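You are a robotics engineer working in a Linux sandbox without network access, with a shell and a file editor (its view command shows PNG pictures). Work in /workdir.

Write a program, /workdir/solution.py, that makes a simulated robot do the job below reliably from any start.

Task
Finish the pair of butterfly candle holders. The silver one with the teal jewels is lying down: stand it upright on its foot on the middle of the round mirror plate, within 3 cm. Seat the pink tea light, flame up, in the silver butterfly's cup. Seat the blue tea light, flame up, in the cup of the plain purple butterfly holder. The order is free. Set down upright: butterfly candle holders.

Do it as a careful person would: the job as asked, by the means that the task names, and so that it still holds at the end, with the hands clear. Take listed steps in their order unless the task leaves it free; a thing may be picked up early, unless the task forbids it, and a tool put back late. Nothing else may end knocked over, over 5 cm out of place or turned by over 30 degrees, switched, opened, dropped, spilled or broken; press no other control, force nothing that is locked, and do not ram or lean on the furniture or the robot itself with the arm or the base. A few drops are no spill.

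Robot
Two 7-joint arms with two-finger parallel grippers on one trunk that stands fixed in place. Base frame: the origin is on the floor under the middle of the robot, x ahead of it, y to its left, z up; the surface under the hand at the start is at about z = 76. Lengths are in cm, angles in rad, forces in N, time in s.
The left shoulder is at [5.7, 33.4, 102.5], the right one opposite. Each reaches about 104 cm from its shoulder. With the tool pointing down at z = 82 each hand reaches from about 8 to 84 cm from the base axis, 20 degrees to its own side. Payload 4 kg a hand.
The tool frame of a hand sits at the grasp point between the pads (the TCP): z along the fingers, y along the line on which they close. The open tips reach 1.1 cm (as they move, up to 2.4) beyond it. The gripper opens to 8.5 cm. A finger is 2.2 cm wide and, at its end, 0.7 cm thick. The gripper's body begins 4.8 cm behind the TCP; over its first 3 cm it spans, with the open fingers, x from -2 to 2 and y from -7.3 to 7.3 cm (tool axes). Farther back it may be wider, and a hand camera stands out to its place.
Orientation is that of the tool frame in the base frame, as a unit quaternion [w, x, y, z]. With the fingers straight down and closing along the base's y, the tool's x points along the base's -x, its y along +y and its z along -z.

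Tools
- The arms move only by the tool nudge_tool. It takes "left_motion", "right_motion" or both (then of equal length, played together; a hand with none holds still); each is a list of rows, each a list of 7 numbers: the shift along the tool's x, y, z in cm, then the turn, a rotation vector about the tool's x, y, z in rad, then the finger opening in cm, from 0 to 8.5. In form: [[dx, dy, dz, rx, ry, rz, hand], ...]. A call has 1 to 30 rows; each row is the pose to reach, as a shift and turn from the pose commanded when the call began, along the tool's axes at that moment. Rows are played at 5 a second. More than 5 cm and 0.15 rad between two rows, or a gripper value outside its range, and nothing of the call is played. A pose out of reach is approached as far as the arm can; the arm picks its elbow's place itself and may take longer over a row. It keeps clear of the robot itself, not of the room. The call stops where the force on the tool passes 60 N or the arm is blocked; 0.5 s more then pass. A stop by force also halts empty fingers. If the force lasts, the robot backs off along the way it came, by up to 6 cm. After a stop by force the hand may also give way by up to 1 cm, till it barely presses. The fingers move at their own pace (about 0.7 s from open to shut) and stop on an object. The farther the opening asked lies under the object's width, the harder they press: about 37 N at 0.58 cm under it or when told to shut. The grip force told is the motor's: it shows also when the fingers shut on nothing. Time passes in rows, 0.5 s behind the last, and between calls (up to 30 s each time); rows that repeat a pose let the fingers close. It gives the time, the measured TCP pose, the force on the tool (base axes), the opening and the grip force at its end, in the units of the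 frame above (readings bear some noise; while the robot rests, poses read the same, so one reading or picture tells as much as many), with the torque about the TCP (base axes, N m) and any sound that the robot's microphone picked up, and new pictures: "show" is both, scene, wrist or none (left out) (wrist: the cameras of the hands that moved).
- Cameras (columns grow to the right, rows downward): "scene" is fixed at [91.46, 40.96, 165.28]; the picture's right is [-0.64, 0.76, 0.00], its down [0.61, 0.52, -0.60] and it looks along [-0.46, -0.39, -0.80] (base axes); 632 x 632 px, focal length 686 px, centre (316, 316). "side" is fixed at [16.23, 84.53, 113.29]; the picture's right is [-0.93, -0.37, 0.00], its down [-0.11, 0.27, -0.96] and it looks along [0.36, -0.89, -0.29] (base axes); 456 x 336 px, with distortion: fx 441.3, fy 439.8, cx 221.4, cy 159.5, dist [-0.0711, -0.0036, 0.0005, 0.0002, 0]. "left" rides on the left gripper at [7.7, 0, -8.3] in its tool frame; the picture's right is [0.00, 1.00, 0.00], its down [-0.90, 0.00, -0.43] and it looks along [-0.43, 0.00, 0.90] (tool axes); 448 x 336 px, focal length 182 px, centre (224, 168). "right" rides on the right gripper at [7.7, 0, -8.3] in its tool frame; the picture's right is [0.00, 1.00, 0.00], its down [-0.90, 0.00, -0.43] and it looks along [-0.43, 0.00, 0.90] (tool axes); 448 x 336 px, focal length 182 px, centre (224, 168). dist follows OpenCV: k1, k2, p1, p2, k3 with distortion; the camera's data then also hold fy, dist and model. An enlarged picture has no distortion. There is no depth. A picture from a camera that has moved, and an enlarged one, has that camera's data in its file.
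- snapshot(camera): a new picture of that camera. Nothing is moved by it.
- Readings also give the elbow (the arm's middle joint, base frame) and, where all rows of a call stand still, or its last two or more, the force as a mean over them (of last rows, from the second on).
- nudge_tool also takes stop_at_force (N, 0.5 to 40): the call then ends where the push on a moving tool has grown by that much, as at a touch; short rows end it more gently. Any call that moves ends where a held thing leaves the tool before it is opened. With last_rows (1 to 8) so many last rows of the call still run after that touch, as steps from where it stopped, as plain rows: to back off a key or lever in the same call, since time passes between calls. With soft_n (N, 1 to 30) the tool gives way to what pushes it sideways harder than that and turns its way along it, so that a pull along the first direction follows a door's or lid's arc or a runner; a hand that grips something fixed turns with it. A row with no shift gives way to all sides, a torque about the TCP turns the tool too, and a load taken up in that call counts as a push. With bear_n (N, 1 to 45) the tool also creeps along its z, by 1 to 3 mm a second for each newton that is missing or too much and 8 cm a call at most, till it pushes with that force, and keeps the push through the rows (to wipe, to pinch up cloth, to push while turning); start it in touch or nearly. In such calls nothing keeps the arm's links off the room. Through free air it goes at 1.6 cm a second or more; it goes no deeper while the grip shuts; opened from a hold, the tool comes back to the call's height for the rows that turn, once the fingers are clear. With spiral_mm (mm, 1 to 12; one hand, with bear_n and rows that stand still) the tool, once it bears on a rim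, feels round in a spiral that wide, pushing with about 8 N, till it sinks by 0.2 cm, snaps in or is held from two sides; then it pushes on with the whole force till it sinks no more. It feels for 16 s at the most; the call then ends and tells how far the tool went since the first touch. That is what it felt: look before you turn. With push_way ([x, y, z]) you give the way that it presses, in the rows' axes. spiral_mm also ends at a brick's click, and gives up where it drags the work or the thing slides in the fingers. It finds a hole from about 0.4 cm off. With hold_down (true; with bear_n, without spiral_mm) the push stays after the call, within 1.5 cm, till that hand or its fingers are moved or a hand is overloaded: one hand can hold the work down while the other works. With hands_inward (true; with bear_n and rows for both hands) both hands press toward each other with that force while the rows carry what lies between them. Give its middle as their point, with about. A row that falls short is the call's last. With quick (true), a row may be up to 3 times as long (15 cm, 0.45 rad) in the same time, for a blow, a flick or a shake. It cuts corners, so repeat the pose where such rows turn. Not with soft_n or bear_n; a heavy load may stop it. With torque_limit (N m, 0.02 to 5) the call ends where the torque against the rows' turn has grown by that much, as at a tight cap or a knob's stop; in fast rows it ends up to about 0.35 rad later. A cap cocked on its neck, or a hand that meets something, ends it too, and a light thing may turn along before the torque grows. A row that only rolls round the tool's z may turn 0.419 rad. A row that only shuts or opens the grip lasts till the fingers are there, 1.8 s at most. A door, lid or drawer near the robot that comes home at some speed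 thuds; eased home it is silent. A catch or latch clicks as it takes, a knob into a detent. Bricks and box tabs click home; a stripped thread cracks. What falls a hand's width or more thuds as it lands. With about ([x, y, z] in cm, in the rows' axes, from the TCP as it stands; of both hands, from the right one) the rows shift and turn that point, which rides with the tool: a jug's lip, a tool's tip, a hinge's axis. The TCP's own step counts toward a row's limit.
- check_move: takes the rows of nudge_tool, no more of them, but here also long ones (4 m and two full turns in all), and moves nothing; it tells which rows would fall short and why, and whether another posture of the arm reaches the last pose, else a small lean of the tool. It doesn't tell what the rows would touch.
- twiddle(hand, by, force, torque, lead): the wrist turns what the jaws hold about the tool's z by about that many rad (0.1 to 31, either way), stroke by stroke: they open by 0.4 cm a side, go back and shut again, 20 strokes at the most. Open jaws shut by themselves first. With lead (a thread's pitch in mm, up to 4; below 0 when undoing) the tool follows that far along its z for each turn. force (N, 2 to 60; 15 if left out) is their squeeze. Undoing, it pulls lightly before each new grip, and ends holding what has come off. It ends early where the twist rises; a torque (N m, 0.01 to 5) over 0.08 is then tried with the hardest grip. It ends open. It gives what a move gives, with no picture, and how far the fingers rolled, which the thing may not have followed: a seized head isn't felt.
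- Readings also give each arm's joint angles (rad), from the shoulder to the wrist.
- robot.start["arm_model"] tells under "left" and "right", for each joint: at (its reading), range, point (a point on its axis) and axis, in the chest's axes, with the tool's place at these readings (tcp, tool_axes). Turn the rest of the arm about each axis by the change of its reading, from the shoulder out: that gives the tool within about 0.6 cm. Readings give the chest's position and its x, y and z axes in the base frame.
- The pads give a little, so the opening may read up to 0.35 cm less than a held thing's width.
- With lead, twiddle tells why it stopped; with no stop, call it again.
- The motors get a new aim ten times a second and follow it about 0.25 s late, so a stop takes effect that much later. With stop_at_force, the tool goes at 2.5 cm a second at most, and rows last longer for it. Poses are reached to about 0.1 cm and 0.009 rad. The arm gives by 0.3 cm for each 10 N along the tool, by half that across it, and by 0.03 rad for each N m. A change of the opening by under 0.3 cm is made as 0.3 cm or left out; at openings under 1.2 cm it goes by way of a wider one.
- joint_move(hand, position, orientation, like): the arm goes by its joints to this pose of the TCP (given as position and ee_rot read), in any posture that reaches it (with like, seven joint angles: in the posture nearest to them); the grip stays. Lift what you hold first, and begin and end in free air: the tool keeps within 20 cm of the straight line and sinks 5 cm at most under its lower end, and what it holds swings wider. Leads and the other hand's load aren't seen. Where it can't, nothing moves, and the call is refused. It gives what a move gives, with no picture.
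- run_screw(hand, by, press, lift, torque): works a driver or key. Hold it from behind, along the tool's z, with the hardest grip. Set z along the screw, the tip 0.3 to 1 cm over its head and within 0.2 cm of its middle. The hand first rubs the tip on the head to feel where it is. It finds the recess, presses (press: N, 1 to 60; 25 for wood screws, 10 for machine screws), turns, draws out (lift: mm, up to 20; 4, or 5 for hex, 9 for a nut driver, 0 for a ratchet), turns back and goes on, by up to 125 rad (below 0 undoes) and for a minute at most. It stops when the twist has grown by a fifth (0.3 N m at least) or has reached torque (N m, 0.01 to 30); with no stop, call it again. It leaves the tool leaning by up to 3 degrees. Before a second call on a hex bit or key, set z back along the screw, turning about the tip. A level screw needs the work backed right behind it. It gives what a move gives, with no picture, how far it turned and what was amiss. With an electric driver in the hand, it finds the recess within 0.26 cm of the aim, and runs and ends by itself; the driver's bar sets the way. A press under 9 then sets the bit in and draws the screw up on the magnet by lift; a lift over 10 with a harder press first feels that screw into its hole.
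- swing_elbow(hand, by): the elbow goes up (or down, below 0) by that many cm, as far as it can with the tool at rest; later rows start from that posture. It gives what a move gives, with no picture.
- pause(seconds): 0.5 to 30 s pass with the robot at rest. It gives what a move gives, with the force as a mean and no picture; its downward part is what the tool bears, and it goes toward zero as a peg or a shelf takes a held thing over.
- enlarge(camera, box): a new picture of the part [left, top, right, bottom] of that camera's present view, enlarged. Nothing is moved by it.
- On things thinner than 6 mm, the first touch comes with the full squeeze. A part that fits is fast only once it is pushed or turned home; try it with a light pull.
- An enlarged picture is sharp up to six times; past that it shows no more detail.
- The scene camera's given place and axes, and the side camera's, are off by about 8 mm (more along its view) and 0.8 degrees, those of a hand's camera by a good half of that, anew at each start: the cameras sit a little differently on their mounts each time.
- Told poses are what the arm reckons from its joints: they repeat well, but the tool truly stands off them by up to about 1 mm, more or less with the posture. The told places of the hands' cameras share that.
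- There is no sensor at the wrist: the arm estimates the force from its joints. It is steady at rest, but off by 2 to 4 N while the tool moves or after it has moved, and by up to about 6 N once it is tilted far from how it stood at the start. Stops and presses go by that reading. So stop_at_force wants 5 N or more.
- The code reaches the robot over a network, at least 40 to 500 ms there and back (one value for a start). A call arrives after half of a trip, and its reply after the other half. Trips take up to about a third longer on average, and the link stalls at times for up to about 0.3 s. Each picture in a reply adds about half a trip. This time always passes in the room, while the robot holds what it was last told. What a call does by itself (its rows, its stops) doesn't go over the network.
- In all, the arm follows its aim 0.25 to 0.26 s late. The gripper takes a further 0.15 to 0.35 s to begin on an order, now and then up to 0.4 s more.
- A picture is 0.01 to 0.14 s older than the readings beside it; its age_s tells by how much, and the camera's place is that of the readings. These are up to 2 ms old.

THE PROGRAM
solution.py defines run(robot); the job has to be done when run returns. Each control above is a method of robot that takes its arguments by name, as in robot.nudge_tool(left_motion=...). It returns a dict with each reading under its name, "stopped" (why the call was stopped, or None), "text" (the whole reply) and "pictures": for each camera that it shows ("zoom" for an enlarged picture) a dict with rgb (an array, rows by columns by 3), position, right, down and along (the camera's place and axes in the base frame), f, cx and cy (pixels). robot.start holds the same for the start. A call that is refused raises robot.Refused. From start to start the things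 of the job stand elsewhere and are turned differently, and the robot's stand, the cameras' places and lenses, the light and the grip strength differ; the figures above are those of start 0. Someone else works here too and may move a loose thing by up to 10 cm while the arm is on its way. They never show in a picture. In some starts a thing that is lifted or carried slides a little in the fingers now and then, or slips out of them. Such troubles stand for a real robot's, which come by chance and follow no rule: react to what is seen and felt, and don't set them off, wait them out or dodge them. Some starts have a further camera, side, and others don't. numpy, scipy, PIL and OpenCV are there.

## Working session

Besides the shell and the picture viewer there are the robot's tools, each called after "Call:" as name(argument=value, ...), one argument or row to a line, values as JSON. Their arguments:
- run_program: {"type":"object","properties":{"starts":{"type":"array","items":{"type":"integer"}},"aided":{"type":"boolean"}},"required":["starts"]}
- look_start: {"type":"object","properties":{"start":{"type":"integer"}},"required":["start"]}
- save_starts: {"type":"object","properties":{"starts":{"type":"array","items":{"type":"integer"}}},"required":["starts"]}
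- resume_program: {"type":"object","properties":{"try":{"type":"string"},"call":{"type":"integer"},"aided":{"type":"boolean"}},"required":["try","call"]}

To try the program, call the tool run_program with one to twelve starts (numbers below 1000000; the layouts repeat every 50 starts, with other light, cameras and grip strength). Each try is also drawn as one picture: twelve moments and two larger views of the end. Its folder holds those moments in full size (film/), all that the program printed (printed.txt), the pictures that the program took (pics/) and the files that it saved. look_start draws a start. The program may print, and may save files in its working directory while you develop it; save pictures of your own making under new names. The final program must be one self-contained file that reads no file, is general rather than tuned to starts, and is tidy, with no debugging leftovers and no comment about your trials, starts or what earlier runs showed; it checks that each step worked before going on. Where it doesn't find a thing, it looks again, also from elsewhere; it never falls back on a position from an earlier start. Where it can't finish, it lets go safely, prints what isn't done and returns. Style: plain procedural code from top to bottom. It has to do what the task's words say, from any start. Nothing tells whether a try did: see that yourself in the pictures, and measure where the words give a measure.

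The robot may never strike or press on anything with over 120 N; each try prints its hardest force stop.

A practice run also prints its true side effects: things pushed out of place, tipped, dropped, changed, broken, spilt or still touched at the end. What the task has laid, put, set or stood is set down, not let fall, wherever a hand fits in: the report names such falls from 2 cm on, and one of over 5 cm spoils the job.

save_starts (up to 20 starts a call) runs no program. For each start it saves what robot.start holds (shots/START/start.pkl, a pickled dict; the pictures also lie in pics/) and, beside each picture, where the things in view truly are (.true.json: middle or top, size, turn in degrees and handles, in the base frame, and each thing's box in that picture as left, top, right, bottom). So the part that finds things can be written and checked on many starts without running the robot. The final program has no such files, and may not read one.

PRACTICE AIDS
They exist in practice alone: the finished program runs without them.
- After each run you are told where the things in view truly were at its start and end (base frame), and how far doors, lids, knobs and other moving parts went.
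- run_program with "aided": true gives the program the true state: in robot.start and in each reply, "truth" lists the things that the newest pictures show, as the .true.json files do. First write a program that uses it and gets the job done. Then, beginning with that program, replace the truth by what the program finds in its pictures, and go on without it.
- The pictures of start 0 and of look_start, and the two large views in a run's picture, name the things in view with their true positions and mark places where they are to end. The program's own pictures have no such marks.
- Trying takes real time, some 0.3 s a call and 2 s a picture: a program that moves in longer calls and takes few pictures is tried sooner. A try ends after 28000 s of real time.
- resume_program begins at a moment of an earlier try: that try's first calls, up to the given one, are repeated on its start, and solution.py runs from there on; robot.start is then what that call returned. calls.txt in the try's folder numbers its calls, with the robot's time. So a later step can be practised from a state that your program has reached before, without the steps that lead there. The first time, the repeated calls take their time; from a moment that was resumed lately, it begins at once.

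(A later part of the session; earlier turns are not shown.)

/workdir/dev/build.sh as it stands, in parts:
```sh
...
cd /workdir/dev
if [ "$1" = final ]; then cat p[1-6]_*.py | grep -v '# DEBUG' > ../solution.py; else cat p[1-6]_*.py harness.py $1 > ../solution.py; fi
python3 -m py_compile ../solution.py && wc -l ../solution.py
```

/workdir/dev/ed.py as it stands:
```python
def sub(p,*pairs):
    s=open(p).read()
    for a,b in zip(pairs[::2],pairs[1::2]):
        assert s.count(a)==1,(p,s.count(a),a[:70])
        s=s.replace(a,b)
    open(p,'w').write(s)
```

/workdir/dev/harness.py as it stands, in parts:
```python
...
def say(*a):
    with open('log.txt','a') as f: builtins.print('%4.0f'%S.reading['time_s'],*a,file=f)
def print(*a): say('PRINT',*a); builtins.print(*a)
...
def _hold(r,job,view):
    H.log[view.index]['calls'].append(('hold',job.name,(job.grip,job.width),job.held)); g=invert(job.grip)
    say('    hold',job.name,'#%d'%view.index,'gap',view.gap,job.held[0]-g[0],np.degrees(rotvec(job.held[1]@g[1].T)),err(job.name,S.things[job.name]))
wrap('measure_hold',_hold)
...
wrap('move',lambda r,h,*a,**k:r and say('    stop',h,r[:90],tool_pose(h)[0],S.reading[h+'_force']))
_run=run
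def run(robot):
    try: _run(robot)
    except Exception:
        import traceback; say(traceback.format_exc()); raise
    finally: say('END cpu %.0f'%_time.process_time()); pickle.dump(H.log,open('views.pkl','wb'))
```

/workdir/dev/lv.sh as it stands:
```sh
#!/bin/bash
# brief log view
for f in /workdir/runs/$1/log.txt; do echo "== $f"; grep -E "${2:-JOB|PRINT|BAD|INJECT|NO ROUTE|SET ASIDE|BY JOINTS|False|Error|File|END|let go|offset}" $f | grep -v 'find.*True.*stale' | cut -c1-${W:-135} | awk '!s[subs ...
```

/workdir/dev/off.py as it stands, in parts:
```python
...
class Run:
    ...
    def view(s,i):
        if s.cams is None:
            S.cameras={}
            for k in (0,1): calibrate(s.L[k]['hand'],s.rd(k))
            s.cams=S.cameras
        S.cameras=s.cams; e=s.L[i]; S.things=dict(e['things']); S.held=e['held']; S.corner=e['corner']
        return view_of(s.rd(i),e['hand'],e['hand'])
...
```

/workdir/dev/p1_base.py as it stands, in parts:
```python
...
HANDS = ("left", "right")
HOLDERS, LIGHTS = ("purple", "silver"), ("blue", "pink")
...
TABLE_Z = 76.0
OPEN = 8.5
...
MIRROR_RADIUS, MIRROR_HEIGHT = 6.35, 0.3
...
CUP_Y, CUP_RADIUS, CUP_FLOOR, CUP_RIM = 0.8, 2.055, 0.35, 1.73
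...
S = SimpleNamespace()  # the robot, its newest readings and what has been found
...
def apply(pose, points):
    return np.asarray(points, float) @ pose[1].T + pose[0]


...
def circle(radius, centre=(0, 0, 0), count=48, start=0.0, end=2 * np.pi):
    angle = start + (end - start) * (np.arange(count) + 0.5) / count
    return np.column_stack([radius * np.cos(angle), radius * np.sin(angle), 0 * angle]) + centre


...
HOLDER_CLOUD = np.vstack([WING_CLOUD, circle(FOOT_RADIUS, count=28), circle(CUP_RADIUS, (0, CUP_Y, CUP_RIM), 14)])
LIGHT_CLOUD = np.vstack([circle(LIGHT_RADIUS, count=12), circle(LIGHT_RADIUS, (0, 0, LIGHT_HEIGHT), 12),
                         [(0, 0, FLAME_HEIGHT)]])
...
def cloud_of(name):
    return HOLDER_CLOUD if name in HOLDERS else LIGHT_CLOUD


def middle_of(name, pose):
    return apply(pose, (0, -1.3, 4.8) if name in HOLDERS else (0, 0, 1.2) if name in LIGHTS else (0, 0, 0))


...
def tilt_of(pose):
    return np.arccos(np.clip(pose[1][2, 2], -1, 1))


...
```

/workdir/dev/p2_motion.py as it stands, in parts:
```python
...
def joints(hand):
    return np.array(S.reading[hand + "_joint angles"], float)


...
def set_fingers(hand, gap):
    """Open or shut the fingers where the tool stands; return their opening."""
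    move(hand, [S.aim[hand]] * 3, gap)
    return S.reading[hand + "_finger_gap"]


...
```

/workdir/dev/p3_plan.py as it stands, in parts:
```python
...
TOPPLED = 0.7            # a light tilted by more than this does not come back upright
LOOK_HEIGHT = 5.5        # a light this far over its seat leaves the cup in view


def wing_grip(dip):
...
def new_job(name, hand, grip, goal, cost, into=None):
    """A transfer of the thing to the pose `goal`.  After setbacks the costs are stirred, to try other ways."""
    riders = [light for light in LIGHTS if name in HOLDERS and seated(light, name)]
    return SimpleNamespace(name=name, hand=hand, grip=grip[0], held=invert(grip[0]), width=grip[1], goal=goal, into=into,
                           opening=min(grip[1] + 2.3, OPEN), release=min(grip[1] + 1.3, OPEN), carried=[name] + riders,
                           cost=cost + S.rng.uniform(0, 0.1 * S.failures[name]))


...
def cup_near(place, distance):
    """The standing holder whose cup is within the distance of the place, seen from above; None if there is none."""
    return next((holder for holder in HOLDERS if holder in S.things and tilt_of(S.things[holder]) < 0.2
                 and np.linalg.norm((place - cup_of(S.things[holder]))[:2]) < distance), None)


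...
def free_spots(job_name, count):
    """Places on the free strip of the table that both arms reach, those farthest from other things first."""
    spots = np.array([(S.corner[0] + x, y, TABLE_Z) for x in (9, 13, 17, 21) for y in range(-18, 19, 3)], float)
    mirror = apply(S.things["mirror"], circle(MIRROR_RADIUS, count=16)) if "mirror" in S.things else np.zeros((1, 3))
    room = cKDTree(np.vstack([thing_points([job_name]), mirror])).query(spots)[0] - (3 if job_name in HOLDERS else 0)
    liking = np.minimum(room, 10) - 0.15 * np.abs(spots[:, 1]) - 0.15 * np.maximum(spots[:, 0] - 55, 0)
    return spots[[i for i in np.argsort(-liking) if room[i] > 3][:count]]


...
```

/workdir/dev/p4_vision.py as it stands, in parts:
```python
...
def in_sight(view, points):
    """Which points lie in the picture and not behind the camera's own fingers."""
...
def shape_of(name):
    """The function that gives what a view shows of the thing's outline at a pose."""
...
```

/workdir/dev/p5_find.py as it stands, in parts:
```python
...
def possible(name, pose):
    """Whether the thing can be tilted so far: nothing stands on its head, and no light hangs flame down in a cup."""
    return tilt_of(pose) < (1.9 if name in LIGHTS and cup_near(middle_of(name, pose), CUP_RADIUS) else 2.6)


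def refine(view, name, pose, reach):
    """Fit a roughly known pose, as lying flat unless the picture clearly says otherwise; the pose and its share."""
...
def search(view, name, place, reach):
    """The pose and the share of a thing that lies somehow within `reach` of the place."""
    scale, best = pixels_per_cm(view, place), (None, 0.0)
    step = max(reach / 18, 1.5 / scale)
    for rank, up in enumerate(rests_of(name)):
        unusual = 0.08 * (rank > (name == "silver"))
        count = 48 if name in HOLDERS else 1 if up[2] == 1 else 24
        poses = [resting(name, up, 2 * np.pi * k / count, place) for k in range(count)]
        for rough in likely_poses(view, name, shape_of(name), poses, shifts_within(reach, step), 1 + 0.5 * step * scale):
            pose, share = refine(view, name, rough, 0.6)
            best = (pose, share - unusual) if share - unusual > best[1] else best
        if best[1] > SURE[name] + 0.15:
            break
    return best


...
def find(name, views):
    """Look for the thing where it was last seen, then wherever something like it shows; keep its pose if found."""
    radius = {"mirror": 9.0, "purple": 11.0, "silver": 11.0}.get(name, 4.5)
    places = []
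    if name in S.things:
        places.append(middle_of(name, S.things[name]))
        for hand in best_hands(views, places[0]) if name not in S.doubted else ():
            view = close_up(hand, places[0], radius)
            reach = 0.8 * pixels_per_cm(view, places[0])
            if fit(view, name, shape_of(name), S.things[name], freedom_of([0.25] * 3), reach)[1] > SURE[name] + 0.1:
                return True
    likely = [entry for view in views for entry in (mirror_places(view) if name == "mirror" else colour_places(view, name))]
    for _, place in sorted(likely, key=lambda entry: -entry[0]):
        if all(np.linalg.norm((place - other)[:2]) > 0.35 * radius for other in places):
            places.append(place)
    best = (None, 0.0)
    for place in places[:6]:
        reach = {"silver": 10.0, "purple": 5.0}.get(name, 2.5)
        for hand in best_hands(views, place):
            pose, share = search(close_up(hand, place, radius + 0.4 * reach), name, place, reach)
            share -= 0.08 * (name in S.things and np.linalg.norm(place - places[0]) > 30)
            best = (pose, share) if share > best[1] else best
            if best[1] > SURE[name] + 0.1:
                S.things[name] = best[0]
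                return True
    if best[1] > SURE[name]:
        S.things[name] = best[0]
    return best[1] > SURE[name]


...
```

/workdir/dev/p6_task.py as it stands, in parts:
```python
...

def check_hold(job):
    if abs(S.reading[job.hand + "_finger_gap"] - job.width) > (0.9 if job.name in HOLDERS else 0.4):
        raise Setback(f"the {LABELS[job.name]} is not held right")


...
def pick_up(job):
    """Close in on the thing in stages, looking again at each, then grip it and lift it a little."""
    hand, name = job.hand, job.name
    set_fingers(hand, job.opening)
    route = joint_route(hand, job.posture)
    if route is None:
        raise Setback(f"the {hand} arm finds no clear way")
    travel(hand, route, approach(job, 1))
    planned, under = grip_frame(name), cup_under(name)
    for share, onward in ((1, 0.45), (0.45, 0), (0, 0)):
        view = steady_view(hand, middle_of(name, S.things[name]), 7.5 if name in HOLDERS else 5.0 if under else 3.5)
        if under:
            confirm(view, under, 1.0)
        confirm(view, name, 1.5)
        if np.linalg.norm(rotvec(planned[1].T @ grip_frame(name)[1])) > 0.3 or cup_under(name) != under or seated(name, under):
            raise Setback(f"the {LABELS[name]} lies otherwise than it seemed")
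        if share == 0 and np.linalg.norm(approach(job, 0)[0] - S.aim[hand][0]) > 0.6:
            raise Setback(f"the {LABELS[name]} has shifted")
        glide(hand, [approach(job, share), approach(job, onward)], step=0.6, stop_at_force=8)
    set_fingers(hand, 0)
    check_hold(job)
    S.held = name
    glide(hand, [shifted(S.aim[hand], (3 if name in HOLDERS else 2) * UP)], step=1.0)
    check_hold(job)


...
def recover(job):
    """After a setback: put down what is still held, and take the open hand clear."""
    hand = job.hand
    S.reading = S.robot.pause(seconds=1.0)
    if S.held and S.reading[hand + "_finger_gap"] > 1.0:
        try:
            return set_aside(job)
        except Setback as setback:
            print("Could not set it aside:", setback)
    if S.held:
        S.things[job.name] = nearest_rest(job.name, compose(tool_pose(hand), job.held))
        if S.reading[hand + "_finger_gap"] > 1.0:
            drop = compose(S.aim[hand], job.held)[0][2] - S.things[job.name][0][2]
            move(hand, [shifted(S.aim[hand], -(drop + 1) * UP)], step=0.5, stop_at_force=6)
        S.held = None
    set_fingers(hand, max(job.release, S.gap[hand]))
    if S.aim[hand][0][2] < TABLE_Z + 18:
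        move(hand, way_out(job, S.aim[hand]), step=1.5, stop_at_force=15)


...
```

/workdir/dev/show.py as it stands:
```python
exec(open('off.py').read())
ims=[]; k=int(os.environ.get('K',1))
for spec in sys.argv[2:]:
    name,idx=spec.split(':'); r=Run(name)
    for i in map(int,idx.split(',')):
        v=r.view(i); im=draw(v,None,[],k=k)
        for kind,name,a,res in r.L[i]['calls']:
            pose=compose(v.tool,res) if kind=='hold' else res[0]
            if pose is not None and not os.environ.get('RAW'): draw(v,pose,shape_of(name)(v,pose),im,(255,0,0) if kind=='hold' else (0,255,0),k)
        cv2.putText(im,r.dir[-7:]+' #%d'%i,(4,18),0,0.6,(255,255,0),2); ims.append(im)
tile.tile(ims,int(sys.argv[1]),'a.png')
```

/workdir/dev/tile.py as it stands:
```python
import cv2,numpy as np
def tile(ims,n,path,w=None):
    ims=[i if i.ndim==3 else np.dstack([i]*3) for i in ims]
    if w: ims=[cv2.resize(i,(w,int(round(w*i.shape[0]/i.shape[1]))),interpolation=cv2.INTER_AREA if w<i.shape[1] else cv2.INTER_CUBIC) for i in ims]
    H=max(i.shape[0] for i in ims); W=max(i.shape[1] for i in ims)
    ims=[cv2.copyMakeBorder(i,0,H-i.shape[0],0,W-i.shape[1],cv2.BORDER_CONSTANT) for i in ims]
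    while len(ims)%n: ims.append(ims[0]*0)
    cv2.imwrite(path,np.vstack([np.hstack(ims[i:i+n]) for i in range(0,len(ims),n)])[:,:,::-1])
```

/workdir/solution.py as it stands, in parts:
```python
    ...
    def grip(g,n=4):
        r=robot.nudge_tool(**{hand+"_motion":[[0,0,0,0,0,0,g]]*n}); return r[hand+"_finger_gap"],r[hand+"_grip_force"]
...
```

```bash
cd /workdir/runs; for d in 013_start11 015_start19 015_start20; do grep -n 'track blue' $d/log.txt | head -3 | tail -1; sed -n 22,36p $d/calls.txt | tr '\n' ';'; echo; done
```

```text
19:  69     track blue r #13 share 0.63 err [ 0.08 -0.08  0.09] 0.1deg
22 61.4 s pause;23 61.5 s enlarge;24 64.2 s nudge_tool;25 65.3 s pause;26 65.3 s enlarge;27 67.7 s nudge_tool;28 68.8 s pause;29 68.8 s enlarge;30 70.0 s nudge_tool;31 72.0 s nudge_tool;32 73.1 s nudge_tool;33 79.9 s nudge_tool;34 81.1 s nudge_tool;35 82.1 s pause;36 82.2 s enlarge;
19:  78     track blue l #13 share 0.61 err [ 0.11 -0.01  0.15] 0.1deg
22 69.4 s pause;23 69.5 s enlarge;24 72.6 s nudge_tool;25 73.7 s pause;26 73.8 s enlarge;27 76.4 s nudge_tool;28 77.5 s pause;29 77.6 s enlarge;30 79.0 s nudge_tool;31 80.6 s nudge_tool;32 81.6 s nudge_tool;33 85.1 s nudge_tool;34 85.9 s nudge_tool;35 87.0 s pause;36 87.1 s enlarge;
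17:  71     track blue r #11 share 0.53 err [ 0.07 -0.11  0.03] 0.2deg
22 60.3 s joint_move;23 61.6 s pause;24 62.0 s enlarge;25 65.4 s nudge_tool;26 66.8 s pause;27 67.1 s enlarge;28 70.0 s nudge_tool;29 71.3 s pause;30 71.7 s enlarge;31 73.3 s nudge_tool;32 75.4 s nudge_tool;33 76.6 s nudge_tool;34 83.7 s nudge_tool;35 85.2 s nudge_tool;36 86.6 s nudge_tool;
```

```bash
cd /workdir/dev; python3 show.py 3 015_start17:177,200,221,306,361,173; python3 - <<'EOF'
exec(open('off.py').read())
r=Run('015_start17')
for i in (177,200,221,306,361,6):
    v=r.view(i); c=r.L[i]['calls'][0]; o=shape_of(c[1])(v,c[3][0]); print(i,c[1],len(o),(o[:,9]>0).sum(),c[3][1],v.tool[0])
EOF
```

```text
177 silver 103 0 0.4003772375264773 [ 56.03  40.04 110.05]
200 silver 62 0 0.684900540467732 [ 52.02  26.01 108.05]
221 silver 236 84 0.325158189859615 [ 52.    26.04 107.99]
306 mirror 67 0 0.3100412219826267 [ 56.04  40.05 110.  ]
361 silver 92 0 0.3713951790568078 [ 52.01  26.1  107.99]
6 silver 400 208 0.40545322110463106 [ 52.02  27.03 122.03]
```

View /workdir/dev/a.png

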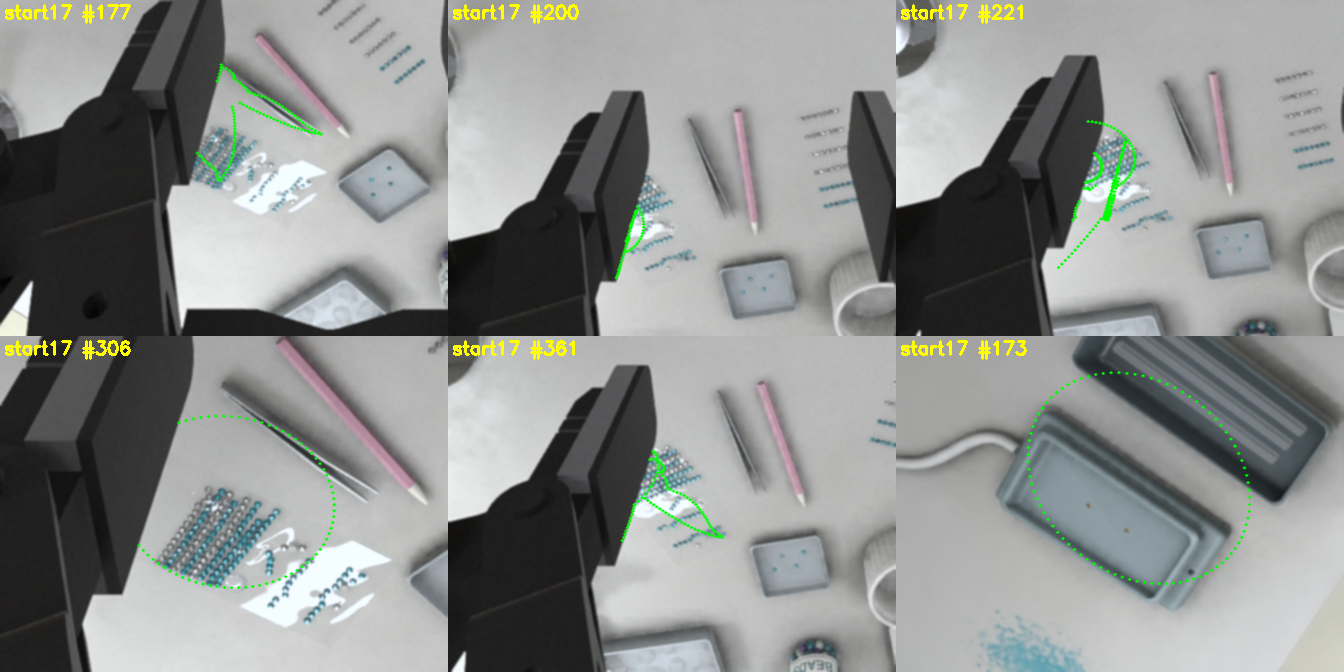

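```bash
cd /workdir/dev; grep -E 'JOB|PRINT|ROUTE|let go' ../runs/015_start6/log.txt | cut -c1-150; grep -n -i -B2 -A2 'refus' ../runs/015_start6/calls.txt | head -40; grep -c . ../runs/015_start6/calls.txt; grep -h 'cannot travel' ../runs/*/printed.txt | sort | uniq -c; for d in ../runs/015_*; do echo $d $(grep -c 'stop ' $d/log.txt); grep -E 'let go' $d/log.txt | cut -c1-60; done
```

```text
  12 JOB blue right into purple score 1.00 chain 0.57 cost 0.00 goal [ 41.24 -23.69  76.38] 150 cpu 24
  99   let go at [-0.07 -0.09  0.65] stopped in row 8 (right hand): the force on the tool changed by as much as was asked; the commanded pose now lies
 121 JOB silver left into None score 0.82 chain 0.82 cost 0.00 goal [55.05 -0.05 76.28] 0 cpu 34
 147 PRINT Setback: the left arm cannot travel: it found no way there; nothing moved
 164 JOB silver left into None score 0.82 chain 0.82 cost 0.06 goal [55.05 -0.05 76.28] 0 cpu 40
 186 PRINT Setback: the left arm cannot travel: it found no way there; nothing moved
 199 JOB silver right into None score 0.82 chain 0.82 cost 0.00 goal [55.05 -0.05 76.28] 0 cpu 46
 221 PRINT Setback: the right arm cannot travel: it found no way there; nothing moved
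 232 JOB silver right into None score 0.82 chain 0.82 cost 0.00 goal [55.05 -0.05 76.28] 0 cpu 52
 293   let go at [0.11 0.02 0.08] stopped in row 8 (right hand): the force on the tool changed by as much as was asked; the commanded pose now lies on
 312 JOB pink left into silver score 1.00 chain 0.80 cost 0.00 goal [55.8   0.05 76.69] 0 cpu 60
 364   let go at [ 0.04 -0.01  0.84] None
 387 PRINT Done: the silver holder stands on the mirror and both tea lights are seated.
210
      2 Setback: the left arm cannot travel: it found no way there; nothing moved
      1 Setback: the right arm cannot travel: it found no way there; nothing moved
../runs/015_start17 13
 410   let go at [0.04 0.05 0.07] stopped in row 8 (right ha
 713   let go at [-0.03 -0.32  0.37] None
1454   let go at [ 0.07 -0.07  0.78] stopped in row 4 (right
../runs/015_start18 1
  81   let go at [ 0.06 -0.02  0.79] None
 166   let go at [0.08 0.16 0.04] stopped in row 8 (right ha
 250   let go at [-0.02 -0.08  0.85] None
../runs/015_start19 2
  91   let go at [ 0.02  0.04 -0.02] stopped in row 8 (left 
 181   let go at [0.02 0.04 0.88] None
 251   let go at [0.08 0.04 0.09] stopped in row 8 (right ha
 327   let go at [0.03 0.01 0.9 ] None
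../runs/015_start20 1
  98   let go at [-0.01  0.01  0.9 ] None
 180   let go at [-0.03 -0.03  0.05] stopped in row 8 (right
 335   let go at [ 0.   -0.01  0.81] None
../runs/015_start6 2
  99   let go at [-0.07 -0.09  0.65] stopped in row 8 (right
 293   let go at [0.11 0.02 0.08] stopped in row 8 (right ha
 364   let go at [ 0.04 -0.01  0.84] None
../runs/015_start8 1
  91   let go at [ 0.02 -0.01  0.91] None
 174   let go at [0.04 0.   0.17] stopped in row 7 (right ha
 277   let go at [-0.02 -0.02  0.93] None
```

```bash
cd /workdir/dev; cat ed.py; python3 - <<'EOF'
from ed import sub
sub('p3_plan.py',
'''LOOK_HEIGHT = 5.5        # a light this far over its seat leaves the cup in view
''','''LOOK_HEIGHT = 5.5        # a light this far over its seat leaves the cup in view
LIGHT_PINCH = 0.42       # asked under a light's width, this holds it with some 17 N; a full grip would crush its shell
''',
'''                           opening=min(grip[1] + 2.3, OPEN), release=min(grip[1] + 1.3, OPEN), carried=[name] + riders,
''','''                           opening=min(grip[1] + 2.3, OPEN), release=min(grip[1] + 1.3, OPEN),
                           shut=grip[1] - LIGHT_PINCH if name in LIGHTS else 0.0, carried=[name] + riders,
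''')
sub('p6_task.py',
'''def check_hold(job):
    if abs(S.reading[job.hand + "_finger_gap"] - job.width) > (0.9 if job.name in HOLDERS else 0.4):
''','''def gripping(hand):
    return S.reading[hand + "_finger_gap"] > 1.0 and S.reading[hand + "_grip_force"] > 4


def check_hold(job):
    if not gripping(job.hand) or abs(S.reading[job.hand + "_finger_gap"] - job.width) > (0.9 if job.name in HOLDERS else 0.4):
''',
'''    set_fingers(hand, 0)
''','''    set_fingers(hand, job.shut)
''',
'''    if S.held and S.reading[hand + "_finger_gap"] > 1.0:
''','''    if S.held and gripping(hand):
''',
'''        if S.reading[hand + "_finger_gap"] > 1.0:
''','''        if gripping(hand):
''')
sub('p5_find.py',
'''    """Whether the thing can be tilted so far: nothing stands on its head, and no light hangs flame down in a cup."""
    return tilt_of(pose) < (1.9 if name in LIGHTS and cup_near(middle_of(name, pose), CUP_RADIUS) else 2.6)
''','''    """Nothing is sunk into the table or stands on its head, and no light hangs flame down in a cup."""
    in_cup = name in LIGHTS and cup_near(middle_of(name, pose), CUP_RADIUS)
    return apply(pose, cloud_of(name))[:, 2].min() > TABLE_Z - 0.8 and tilt_of(pose) < (1.9 if in_cup else 2.6)
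''',
'''    """The pose and the share of a thing that lies somehow within `reach` of the place."""
''','''    """The pose and the share of a thing that lies somehow within `reach` of the place, and mostly in sight."""
''',
'''            pose, share = refine(view, name, rough, 0.6)
            best = (pose, share - unusual) if share - unusual > best[1] else best
''','''            pose, share = refine(view, name, rough, 0.6)
            share = share * min(in_sight(view, apply(pose, cloud_of(name))).mean() / 0.9, 1) - unusual
            best = (pose, share) if share > best[1] else best
''',
'''            share -= 0.08 * (name in S.things and np.linalg.norm(place - places[0]) > 30)
''','''            share -= 0.08 * (name in S.things and np.linalg.norm(place - places[0]) > (30 if name in LIGHTS else 16))
''')
sub('p1_base.py',
'''    return HOLDER_CLOUD if name in HOLDERS else LIGHT_CLOUD
''','''    return HOLDER_CLOUD if name in HOLDERS else LIGHT_CLOUD if name in LIGHTS else circle(MIRROR_RADIUS, count=16)
''')
sub('p3_plan.py','apply(S.things["mirror"], circle(MIRROR_RADIUS, count=16))','apply(S.things["mirror"], cloud_of("mirror"))')
sub('harness.py',
"say('    hold',job.name,'#%d'%view.index,'gap',view.gap,","say('    hold',job.name,'#%d'%view.index,'gap',view.gap,S.reading[job.hand+'_grip_force'],",
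'''_run=run
def run(robot):
''','''_run=run
class Spy:
    def __init__(s,r): s.r=r
    def __getattr__(s,k): return getattr(s.r,k)
    def joint_move(s,**k):
        try: return s.r.joint_move(**k)
        except s.r.Refused as e:
            say('  REFUSED',k['hand'],'from',joints(k['hand']).tolist(),'to',np.round(k['like'],3).tolist(),'other',joints(HANDS[k['hand']=='left']).tolist(),e); raise
def run(robot):
    robot=Spy(robot)
''')
EOF
./build.sh
```

```text
def sub(p,*pairs):
    s=open(p).read()
    for a,b in zip(pairs[::2],pairs[1::2]):
        assert s.count(a)==1,(p,s.count(a),a[:70])
        s=s.replace(a,b)
    open(p,'w').write(s)
1529 ../solution.py
```

Call:
run_program(
  starts=[17,6,21,22],
  aided=true,
)

```text
start 17: the program ran to its end; ended at 468 s after 221 calls; force stops 0; side effects: none; picture: runs/018_start17/film.png
truly, at the start (base frame, cm): jewelled butterfly candle holder middle [77.9, 0.3, 77.8], turned 154.0 degrees; mirror candle plate top [55.7, -6.8, 76.3], turned 109.0 degrees; pink battery tea light middle [57.0, 6.9, 77.8], turned 170.0 degrees; tea light cup top [80.1, 4.7, 79.0], turned 154.0 degrees; blue battery tea light middle [47.4, 39.9, 77.8], turned -162.0 degrees; plain holder cup top [46.3, -31.6, 76.4], turned -62.0 degrees; mirror candle plate middle [55.7, -6.8, 76.1], turned 109.0 degrees; plain butterfly candle holder middle [45.6, -31.9, 81.4], turned -70.0 degrees; hot glue stick middle [71.7, -22.3, 76.5], turned 123.0 degrees; hot glue stick middle [72.7, -21.6, 76.5], turned 128.0 degrees; hot glue stick middle [71.9, -39.0, 87.3], turned 10.0 degrees; glue gun switch middle [73.9, -38.6, 89.3], slid to 0.0 (shut 0.0, open 0.7); glue gun trigger middle [75.8, -38.3, 83.8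], slid to -0.0 (shut 0.0, open 0.8); cordless glue gun middle [77.6, -38.0, 82.5], turned 10.0 degrees; silicone glue mat middle [76.7, -34.4, 76.1], turned -88.0 degrees; clear cabochon middle [78.1, 7.8, 76.2], turned -90.0 degrees
truly, at the end (base frame, cm): jewelled butterfly candle holder middle [55.6, -6.6, 81.7], turned 0.0 degrees; mirror candle plate top [55.7, -6.8, 76.3], turned 109.0 degrees; pink battery tea light middle [55.6, -5.8, 78.5], turned -102.0 degrees; tea light cup top [55.6, -5.8, 76.7], turned 0.0 degrees; blue battery tea light middle [46.3, -31.6, 78.2], turned -5.0 degrees; plain holder cup top [46.3, -31.6, 76.4], turned -62.0 degrees; lamp arm middle [87.9, -46.1, 117.2], turned to 0.0 degrees (shut -60.0, open 60.0); glue gun switch middle [73.9, -38.6, 89.3], slid to 0.0 (shut 0.0, open 0.7); hot glue stick middle [71.9, -39.0, 87.3], turned 10.0 degrees; plain butterfly candle holder middle [45.5, -31.9, 81.4], turned -70.0 degrees
truly, parts that move: glue gun switch slides from 0 (shut) to 7 (open) mm: 0 at the start, 0 to 0 on the way, 0 at the end; glue gun trigger slides from 0 (shut) to 8 (open) mm: -0 at the start, -0 to -0 on the way, -0 at the end; lamp arm turns from -60 (shut) to 60 (open) degrees: 0 at the start, 0 to 0 on the way, 0 at the end; tweezers leg turns from 0 (shut) to 4 (open) degrees: -0 at the start, -0 to -0 on the way, -0 at the end
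Setback: the blue tea light is not where it was
Done: the silver holder stands on the mirror and both tea lights are seated.

start 6: the program ran to its end; ended at 382 s after 204 calls; force stops 0; side effects: none; picture: runs/018_start6/film.png
truly, at the start (base frame, cm): jewelled butterfly candle holder middle [72.9, 10.3, 77.8], turned 154.0 degrees; mirror candle plate top [55.1, 0.2, 76.3], turned -93.0 degrees; pink battery tea light middle [53.1, 11.6, 77.8], turned -120.0 degrees; tea light cup top [75.1, 14.7, 79.0], turned 154.0 degrees; blue battery tea light middle [45.7, 33.7, 77.8], turned -134.0 degrees; plain holder cup top [41.1, -23.5, 76.4], turned -142.0 degrees; plain butterfly candle holder middle [40.7, -22.8, 81.4], turned -150.0 degrees; mirror candle plate middle [55.1, 0.2, 76.1], turned -93.0 degrees; hot glue stick middle [66.9, -29.0, 87.3], turned 10.0 degrees; glue gun switch middle [68.9, -28.6, 89.3], slid to 0.0 (shut 0.0, open 0.7); seven-stone rhinestone strip middle [64.0, 39.1, 76.1], turned -86.0 degrees; tweezers leg middle [67.0, 28.3, 76.4], turned to -0.0 degrees (shut 0.0, open 4.0); tweezers middle [67.7, 27.9, 76.5], turned 7.0 degrees; seven-stone rhinestone strip middle [66.0, 39.3, 76.1], turned -86.0 degrees; wax gem picker middle [69.0, 31.5, 76.3], turned -4.0 degrees; hot glue stick middle [66.7, -12.3, 76.5], turned 123.0 degrees
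truly, at the end (base frame, cm): jewelled butterfly candle holder middle [54.7, 0.1, 81.7], turned -91.0 degrees; mirror candle plate top [55.1, 0.2, 76.3], turned -93.0 degrees; pink battery tea light middle [55.5, 0.0, 78.5], turned -176.0 degrees; tea light cup top [55.5, 0.1, 76.7], turned -91.0 degrees; blue battery tea light middle [41.1, -23.5, 78.2], turned 9.0 degrees; plain holder cup top [41.1, -23.5, 76.4], turned -142.0 degrees; lamp arm middle [82.9, -36.1, 117.2], turned to 0.0 degrees (shut -60.0, open 60.0); glue gun switch middle [68.9, -28.6, 89.3], slid to 0.0 (shut 0.0, open 0.7); hot glue stick middle [66.9, -29.0, 87.3], turned 10.0 degrees; glue gun trigger middle [70.8, -28.3, 83.8], slid to -0.0 (shut 0.0, open 0.8); cordless glue gun middle [72.6, -28.0, 82.5], turned 10.0 degrees
truly, parts that move: glue gun switch slides from 0 (shut) to 7 (open) mm: 0 at the start, 0 to 0 on the way, 0 at the end; tweezers leg turns from 0 (shut) to 4 (open) degrees: -0 at the start, -0 to -0 on the way, -0 at the end; glue gun trigger slides from 0 (shut) to 8 (open) mm: -0 at the start, -0 to -0 on the way, -0 at the end; lamp arm turns from -60 (shut) to 60 (open) degrees: 0 at the start, 0 to 0 on the way, 0 at the end
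Setback: the blue tea light is not where it was
Setback: the left arm cannot travel: it found no way there; nothing moved
Setback: the silver holder is not where it was
Done: the silver holder stands on the mirror and both tea lights are seated.

start 21: the program ran to its end; ended at 372 s after 188 calls; force stops 0; side effects: none; picture: runs/018_start21/film.png
truly, at the start (base frame, cm): jewelled butterfly candle holder middle [72.9, 10.3, 77.8], turned 154.0 degrees; mirror candle plate top [49.4, 5.1, 76.3], turned 62.0 degrees; pink battery tea light middle [39.1, 19.4, 77.8], turned 101.0 degrees; tea light cup top [75.1, 14.7, 79.0], turned 154.0 degrees; blue battery tea light middle [38.8, 46.3, 77.8], turned -103.0 degrees; plain holder cup top [39.9, -40.8, 76.4], turned 109.0 degrees; tweezers leg middle [67.0, 28.4, 76.4], turned to -0.0 degrees (shut 0.0, open 4.0); tweezers middle [67.7, 27.9, 76.5], turned 7.0 degrees; seven-stone rhinestone strip middle [64.0, 39.2, 76.1], turned -86.0 degrees; wax gem picker middle [69.0, 31.5, 76.3], turned -4.0 degrees; seven-stone rhinestone strip middle [66.0, 39.3, 76.1], turned -86.0 degrees; four-stone rhinestone strip middle [69.1, 18.5, 76.1], turned 105.0 degrees; seven-stone rhinestone strip middle [68.0, 39.4, 76.1], turned -86.0 degrees; mirror candle plate middle [49.4, 5.1, 76.1], turned 62.0 degrees; four-stone rhinestone strip middle [70.2, 19.0, 76.1], turned 102.0 degrees; four-stone rhinestone strip middle [68.7, 16.0, 76.1], turned 106.0 degrees
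truly, at the end (base frame, cm): jewelled butterfly candle holder middle [49.4, 5.4, 81.7], turned 0.0 degrees; mirror candle plate top [49.4, 5.1, 76.3], turned 62.0 degrees; pink battery tea light middle [49.4, 6.3, 78.5], turned -169.0 degrees; tea light cup top [49.4, 6.2, 76.7], turned 0.0 degrees; blue battery tea light middle [39.9, -40.9, 78.2], turned -1.0 degrees; plain holder cup top [39.9, -40.8, 76.4], turned 109.0 degrees; lamp arm middle [82.9, -36.1, 117.2], turned to 0.0 degrees (shut -60.0, open 60.0); glue gun switch middle [68.9, -28.6, 89.3], slid to 0.0 (shut 0.0, open 0.7); hot glue stick middle [66.9, -29.0, 87.3], turned 10.0 degrees; glue gun trigger middle [70.8, -28.3, 83.8], slid to -0.0 (shut 0.0, open 0.8); cordless glue gun middle [72.7, -27.9, 82.5], turned 10.0 degrees
truly, parts that move: tweezers leg turns from 0 (shut) to 4 (open) degrees: -0 at the start, -0 to -0 on the way, -0 at the end; glue gun switch slides from 0 (shut) to 7 (open) mm: 0 at the start, 0 to 0 on the way, 0 at the end; glue gun trigger slides from 0 (shut) to 8 (open) mm: -0 at the start, -0 to -0 on the way, -0 at the end; lamp arm turns from -60 (shut) to 60 (open) degrees: 0 at the start, 0 to 0 on the way, 0 at the end
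Done: the silver holder stands on the mirror and both tea lights are seated.

start 22: the program ran to its end; ended at 346 s after 176 calls; force stops 0; side effects: none; picture: runs/018_start22/film.png
truly, at the start (base frame, cm): jewelled butterfly candle holder middle [72.9, 0.3, 77.8], turned 154.0 degrees; mirror candle plate top [52.5, 4.4, 76.3], turned -47.0 degrees; pink battery tea light middle [55.8, 27.5, 77.8], turned 29.0 degrees; tea light cup top [75.1, 4.7, 79.0], turned 154.0 degrees; blue battery tea light middle [39.1, 8.3, 77.8], turned 148.0 degrees; plain holder cup top [42.6, -31.4, 76.4], turned 12.0 degrees; hot glue stick middle [66.7, -22.3, 76.5], turned 123.0 degrees; seven-stone rhinestone strip middle [64.0, 29.1, 76.1], turned -86.0 degrees; hot glue stick middle [67.7, -21.6, 76.5], turned 128.0 degrees; seven-stone rhinestone strip middle [66.0, 29.3, 76.1], turned -86.0 degrees; plain butterfly candle holder middle [42.7, -32.2, 81.4], turned 4.0 degrees; tweezers leg middle [67.0, 18.3, 76.4], turned to -0.0 degrees (shut 0.0, open 4.0); mirror candle plate middle [52.5, 4.4, 76.1], turned -47.0 degrees; tweezers middle [67.7, 17.9, 76.5], turned 7.0 degrees; glue gun switch middle [68.9, -38.6, 89.3], slid to 0.0 (shut 0.0, open 0.7); hot glue stick middle [66.9, -39.0, 87.3], turned 10.0 degrees
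truly, at the end (base frame, cm): jewelled butterfly candle holder middle [52.4, 4.7, 81.7], turned 0.0 degrees; mirror candle plate top [52.5, 4.4, 76.3], turned -47.0 degrees; pink battery tea light middle [52.4, 5.4, 78.5], turned 118.0 degrees; tea light cup top [52.4, 5.5, 76.7], turned 0.0 degrees; blue battery tea light middle [42.8, -31.4, 78.2], turned -99.0 degrees; plain holder cup top [42.7, -31.4, 76.4], turned 12.0 degrees; lamp arm middle [82.9, -46.1, 117.2], turned to 0.0 degrees (shut -60.0, open 60.0); hot glue stick middle [66.9, -39.0, 87.3], turned 10.0 degrees; glue gun trigger middle [70.8, -38.3, 83.8], slid to -0.0 (shut 0.0, open 0.8)
truly, parts that move: tweezers leg turns from 0 (shut) to 4 (open) degrees: -0 at the start, -0 to -0 on the way, -0 at the end; glue gun switch slides from 0 (shut) to 7 (open) mm: 0 at the start, 0 to 0 on the way, 0 at the end; lamp arm turns from -60 (shut) to 60 (open) degrees: 0 at the start, 0 to 0 on the way, 0 at the end; glue gun trigger slides from 0 (shut) to 8 (open) mm: -0 at the start, -0 to -0 on the way, -0 at the end
Setback: the blue tea light is not where it was
Done: the silver holder stands on the mirror and both tea lights are seated.
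```

```bash
cd /workdir/dev; W=260 ./lv.sh '018_*' 'JOB|PRINT|BAD|REFUSED|NO ROUTE|SET ASIDE|BY JOINTS|False|Error|File|END|let go|hold|stop' | sed 's/stopped in row.*asked;//; s/stopped in row.*//' | cut -c1-260
```

```text
== /workdir/runs/018_start17/log.txt
  10     search blue l #7 share 0.56 err [ 0.03 -0.37  1.08] 0.5deg BAD
  10   find blue True [47.43 39.53 78.23] tilt 0.01 err [ 0.03 -0.37  1.08] 0.5deg BAD
  10     search pink l #8 share 0.58 err [-0.23  0.27  1.15] 0.9deg BAD
  10   find pink True [56.77  7.17 78.3 ] tilt 0.02 err [-0.23  0.27  1.15] 0.9deg BAD
  10 JOB blue left into None score 1.00 chain 1.00 cost 0.00 goal [49.26 18.   76.  ] 90 cpu 26
  86     hold blue #12 gap 3.72 15.1 [-0.03  0.01  0.05] [0.06 0.29 0.  ] err [ 0.1  -0.05 -0.05] 0.3deg
  92     stop left  the c [49.33 17.92 78.94] [0.8, -0.6, 0.0]
  92   let go at [ 0.02 -0.09 -0.01]  the commanded pose now lies on the row's line, as far along as the tool got
 117 JOB blue right into purple score 0.84 chain 1.00 cost 0.00 goal [ 46.47 -31.54  76.34] 110 cpu 33
 154     track blue r #21 share 0.00 err [-8.6  -0.29  0.05] 0.0deg BAD
 161     stop right out of reach [49.7  17.75 90.89] [0.5, -0.3, -2.1]
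 161 PRINT Setback: the blue tea light is not where it was
 181     search blue l #27 share 0.02 err [-5.01  3.76  0.05] 0.0deg BAD
 181     search blue l #29 share 0.58 err [-0.22  0.22  1.23] 0.8deg BAD
 181   find blue True [56.68 17.02 78.38] tilt 0.01 err [-0.22  0.22  1.23] 0.8deg BAD
 181 JOB blue right into purple score 1.00 chain 1.00 cost 0.09 goal [ 46.47 -31.54  76.34] -130 cpu 42
 236     hold blue #34 gap 3.76 15.0 [-0.04 -0.   -0.04] [-0.15  0.14  0.07] err [ 0.13  0.02 -0.03] 0.7deg
 241     hold blue #35 gap 3.76 14.7 [-0.04 -0.   -0.04] [-0.19  0.2   0.08] err [ 0.06  0.03 -0.05] 0.5deg
 246   let go at [0.02 0.07 0.98] None
 268     search purple r #42 share 0.25 err [ 2.47  1.3  -0.04] 164.5deg BAD
 268 JOB silver right into None score 0.83 chain 0.83 cost 0.00 goal [55.57 -6.64 76.3 ] 90 cpu 60
 335     hold silver #49 gap 7.36 38.4 [-0.11 -0.04 -0.18] [ 1.4  -3.64 -0.43] err [-0.    0.04  0.04] 0.5deg
 340     stop right  the  [55.62 -8.29 79.5 ] [-4.5, -7.1, 0.1]
 340   let go at [0.06 0.05 0.04]  the commanded pose now lies on the row's line, as far along as the tool got
 359     search purple r #56 share 0.24 err [ 2.31  1.35 -0.04] 160.1deg BAD
 359 JOB pink left into silver score 1.00 chain 0.89 cost 0.00 goal [55.68 -5.79 76.73] 180 cpu 76
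 422     hold pink #63 gap 3.69 14.4 [-0.05  0.01  0.13] [-0.29  0.04  0.07] err [ 0.1  -0.07 -0.04] 1.8deg
 428     hold pink #64 gap 3.69 15.0 [-0.04  0.01  0.13] [-0.17  0.06  0.05] err [ 0.04 -0.03 -0.01] 1.5deg
 432   let go at [-0.01 -0.07  0.86] None
 454     search purple r #71 share 0.33 err [0.63 2.35 0.04] 48.9deg BAD
 454 PRINT Done: the silver holder stands on the mirror and both tea lights are seated.
 454 END cpu 90
== /workdir/runs/018_start21/log.txt
   8     search pink l #8 share 0.67 err [0.16 0.27 0.9 ] 0.2deg BAD
   8   find pink True [39.26 19.67 78.05] tilt 0.00 err [0.16 0.27 0.9 ] 0.2deg BAD
   8 JOB blue left into None score 1.00 chain 0.91 cost 0.03 goal [ 48.33 -12.    76.  ] 90 cpu 22
  87     hold blue #12 gap 3.73 15.4 [-0.06  0.01  0.01] [-0.35 -0.14  0.02] err [0.09 0.05 0.  ] 0.3deg
  92     stop left  the c [ 48.39 -12.08  78.9 ] [-1.3, 2.2, -0.6]
  92   let go at [ 0.01 -0.07 -0.01]  the commanded pose now lies on the row's line, as far along as the tool got
 116 JOB blue right into purple score 0.80 chain 0.80 cost 0.00 goal [ 40.15 -40.98  76.37] -170 cpu 33
 174     hold blue #24 gap 3.73 17.9 [-0.06 -0.    0.08] [-0.15 -0.82  0.07] err [-0.01  0.02 -0.07] 1.6deg
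 179     hold blue #25 gap 3.73 17.1 [-0.05 -0.    0.07] [-0.05 -0.61  0.03] err [ 0.02  0.02 -0.07] 1.4deg
 184   let go at [ 0.05 -0.    0.89] None
 204 JOB silver right into None score 0.83 chain 0.83 cost 0.00 goal [49.29  5.36 76.29] 90 cpu 44
 263     hold silver #37 gap 7.36 27.9 [0.1  0.02 0.07] [ 0.07  0.12 -0.2 ] err [-0.04  0.02 -0.11] 1.3deg
 268     stop right  the  [49.32  3.61 79.49] [1.7, -3.0, -1.7]
 268   let go at [0.04 0.04 0.02]  the commanded pose now lies on the row's line, as far along as the tool got
 288 JOB pink left into silver score 1.00 chain 0.92 cost 0.00 goal [49.34  6.11 76.66] -180 cpu 52
 340     hold pink #49 gap 3.67 15.0 [-0.08  0.    0.03] [-0.13 -0.25  0.04] err [ 0.04 -0.03 -0.03] 1.8deg
 345     hold pink #50 gap 3.67 15.5 [-0.08 -0.    0.02] [-0.03 -0.32  0.02] err [-0.   -0.01 -0.02] 1.9deg
 349   let go at [0.02 0.   0.95] None
 370 PRINT Done: the silver holder stands on the mirror and both tea lights are seated.
 370 END cpu 55
== /workdir/runs/018_start22/log.txt
   9     search blue l #7 share 0.63 err [0.21 0.35 0.98] 0.7deg BAD
   9   find blue True [39.31  8.65 78.13] tilt 0.01 err [0.21 0.35 0.98] 0.7deg BAD
   9     search pink l #8 share 0.60 err [-0.22  0.06  1.16] 0.7deg BAD
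   9   find pink True [55.58 27.56 78.31] tilt 0.01 err [-0.22  0.06  1.16] 0.7deg BAD
   9 JOB blue left into purple score 1.00 chain 0.99 cost 0.00 goal [ 42.68 -31.42  76.35] -176 cpu 13
  58     track blue l #10 share 0.00 err [-5.07 -3.99  0.05] 0.0deg BAD
  67 PRINT Setback: the blue tea light is not where it was
  88     search blue l #16 share 0.03 err [-1.18 -3.26  0.05] 0.0deg BAD
  88     search blue r #17 share 0.09 err [-1.21 -2.37  0.64] 90.1deg BAD
  88     search blue l #18 share 0.64 err [0.11 0.36 1.  ] 0.8deg BAD
  88   find blue True [42.81 13.46 78.15] tilt 0.01 err [0.11 0.36 1.  ] 0.8deg BAD
  88 JOB blue right into purple score 1.00 chain 0.99 cost 0.00 goal [ 42.68 -31.42  76.35] -146 cpu 21
 149     hold blue #23 gap 3.72 12.4 [-0.02  0.02 -0.07] [-0.32  0.24  0.07] err [-0.03 -0.04 -0.  ] 0.3deg
 154     hold blue #24 gap 3.72 12.9 [-0.02  0.01 -0.07] [-0.27  0.24  0.07] err [-0.08  0.01 -0.04] 0.3deg
 158   let go at [ 0.03 -0.04  1.01] None
 180 JOB silver right into None score 0.82 chain 0.82 cost 0.00 goal [52.44  4.56 76.29] 90 cpu 29
 233     hold silver #36 gap 7.35 22.8 [0.11 0.04 0.1 ] [-0.59  0.13 -0.12] err [-0.06 -0.09  0.02] 0.6deg
 238     stop right  the  [52.51  2.82 79.51] [0.4, 0.1, 1.7]
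 238   let go at [0.07 0.09 0.04]  the commanded pose now lies on the row's line, as far along as the tool got
 257 JOB pink left into silver score 1.00 chain 0.92 cost 0.00 goal [52.46  5.31 76.67] 180 cpu 36
 312     hold pink #48 gap 3.75 12.6 [-0.   -0.    0.07] [-0.17 -0.05  0.1 ] err [-0.08  0.08  0.04] 1.1deg
 317     hold pink #49 gap 3.75 12.8 [-0.01 -0.01  0.08] [-0.06 -0.1   0.07] err [-0.03  0.07 -0.04] 0.4deg
 321   let go at [ 0.03 -0.03  0.86] None
 343 PRINT Done: the silver holder stands on the mirror and both tea lights are seated.
 343 END cpu 40
== /workdir/runs/018_start6/log.txt
  12     search silver r #6 share 0.22 err [  3.3  -58.55   1.6 ] 153.0deg BAD
  12     search silver l #7 share 0.16 err [  7.18 -53.03   1.6 ] 127.2deg BAD
  12     search blue l #9 share 0.54 err [ 0.03 -0.1   1.2 ] 1.0deg BAD
  12   find blue True [45.73 33.6  78.35] tilt 0.02 err [ 0.03 -0.1   1.2 ] 1.0deg BAD
  12     search pink l #10 share 0.59 err [-0.16  0.32  1.11] 1.2deg BAD
  12   find pink True [52.94 11.92 78.26] tilt 0.02 err [-0.16  0.32  1.11] 1.2deg BAD
  12 JOB blue right into purple score 1.00 chain 0.51 cost 0.00 goal [ 41.23 -23.68  76.39] 150 cpu 25
  73     track blue r #12 share 0.00 err [-1.24  8.97  0.05] 0.0deg BAD
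  82 PRINT Setback: the blue tea light is not where it was
  98     search blue l #18 share 0.02 err [-0.94  6.02  0.05] 0.0deg BAD
  98     search blue l #19 share 0.58 err [-0.11  0.11  1.24] 0.1deg BAD
  98   find blue True [45.79 25.11 78.39] tilt 0.00 err [-0.11  0.11  1.24] 0.1deg BAD
  98 JOB blue right into purple score 1.00 chain 0.84 cost 0.01 goal [ 41.23 -23.68  76.39] -120 cpu 32
 144     hold blue #24 gap 3.75 9.9 [-0.04 -0.01  0.01] [ 0.4  -0.36 -0.14] err [ 0.12 -0.01  0.05] 2.0deg
 148     hold blue #25 gap 3.75 10.1 [-0.04 -0.01  0.02] [ 0.42 -0.27 -0.15] err [ 0.07 -0.07 -0.04] 1.2deg
 152   let go at [-0.02 -0.03  0.85] None
 172 JOB silver left into None score 0.78 chain 0.78 cost 0.00 goal [55.18 -0.09 76.2 ] 0 cpu 40
 196   REFUSED left from [0.649, 1.192, 1.009, 0.583, -0.71, 0.07, -1.698] to [0.676, 1.263, 0.669, 0.48, -1.249, -0.522, -1.736] other [0.382, 0.433, 1.726, 1.684, 2.714, -1.536, 2.178] it found no way there; nothing moved
 199 PRINT Setback: the left arm cannot travel: it found no way there; nothing moved
 216 JOB silver left into None score 0.78 chain 0.78 cost 0.03 goal [55.18 -0.09 76.2 ] 15 cpu 46
 274     hold silver #44 gap 7.28 18.6 [0. 0. 0.] [0. 0. 0.] err [-0.03 -0.21 -0.08] 9.2deg BAD
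 278     stop left  the c [53.56 -0.56 79.72] [-2.3, -1.0, 1.8]
 278   let go at [ 0.02 -0.03  0.29]  the commanded pose now lies on the row's line, as far along as the tool got
 283     track silver l #45 share 0.10 err [ 0.01 -0.34 -0.03] 9.7deg BAD
 292 PRINT Setback: the silver holder is not where it was
 305 JOB pink left into silver score 1.00 chain 0.90 cost 0.00 goal [55.61 -0.17 76.68] 29 cpu 55
 350     hold pink #56 gap 3.75 9.2 [-0.03  0.   -0.03] [ 0.14  0.08 -0.09] err [ 0.02 -0.11  0.02] 0.4deg
 354     hold pink #57 gap 3.75 9.8 [-0.02  0.   -0.03] [ 0.21  0.17 -0.11] err [ 0.04 -0.07  0.05] 0.5deg
 358   let go at [0.02 0.01 0.94] None
 381 PRINT Done: the silver holder stands on the mirror and both tea lights are seated.
 381 END cpu 59
```

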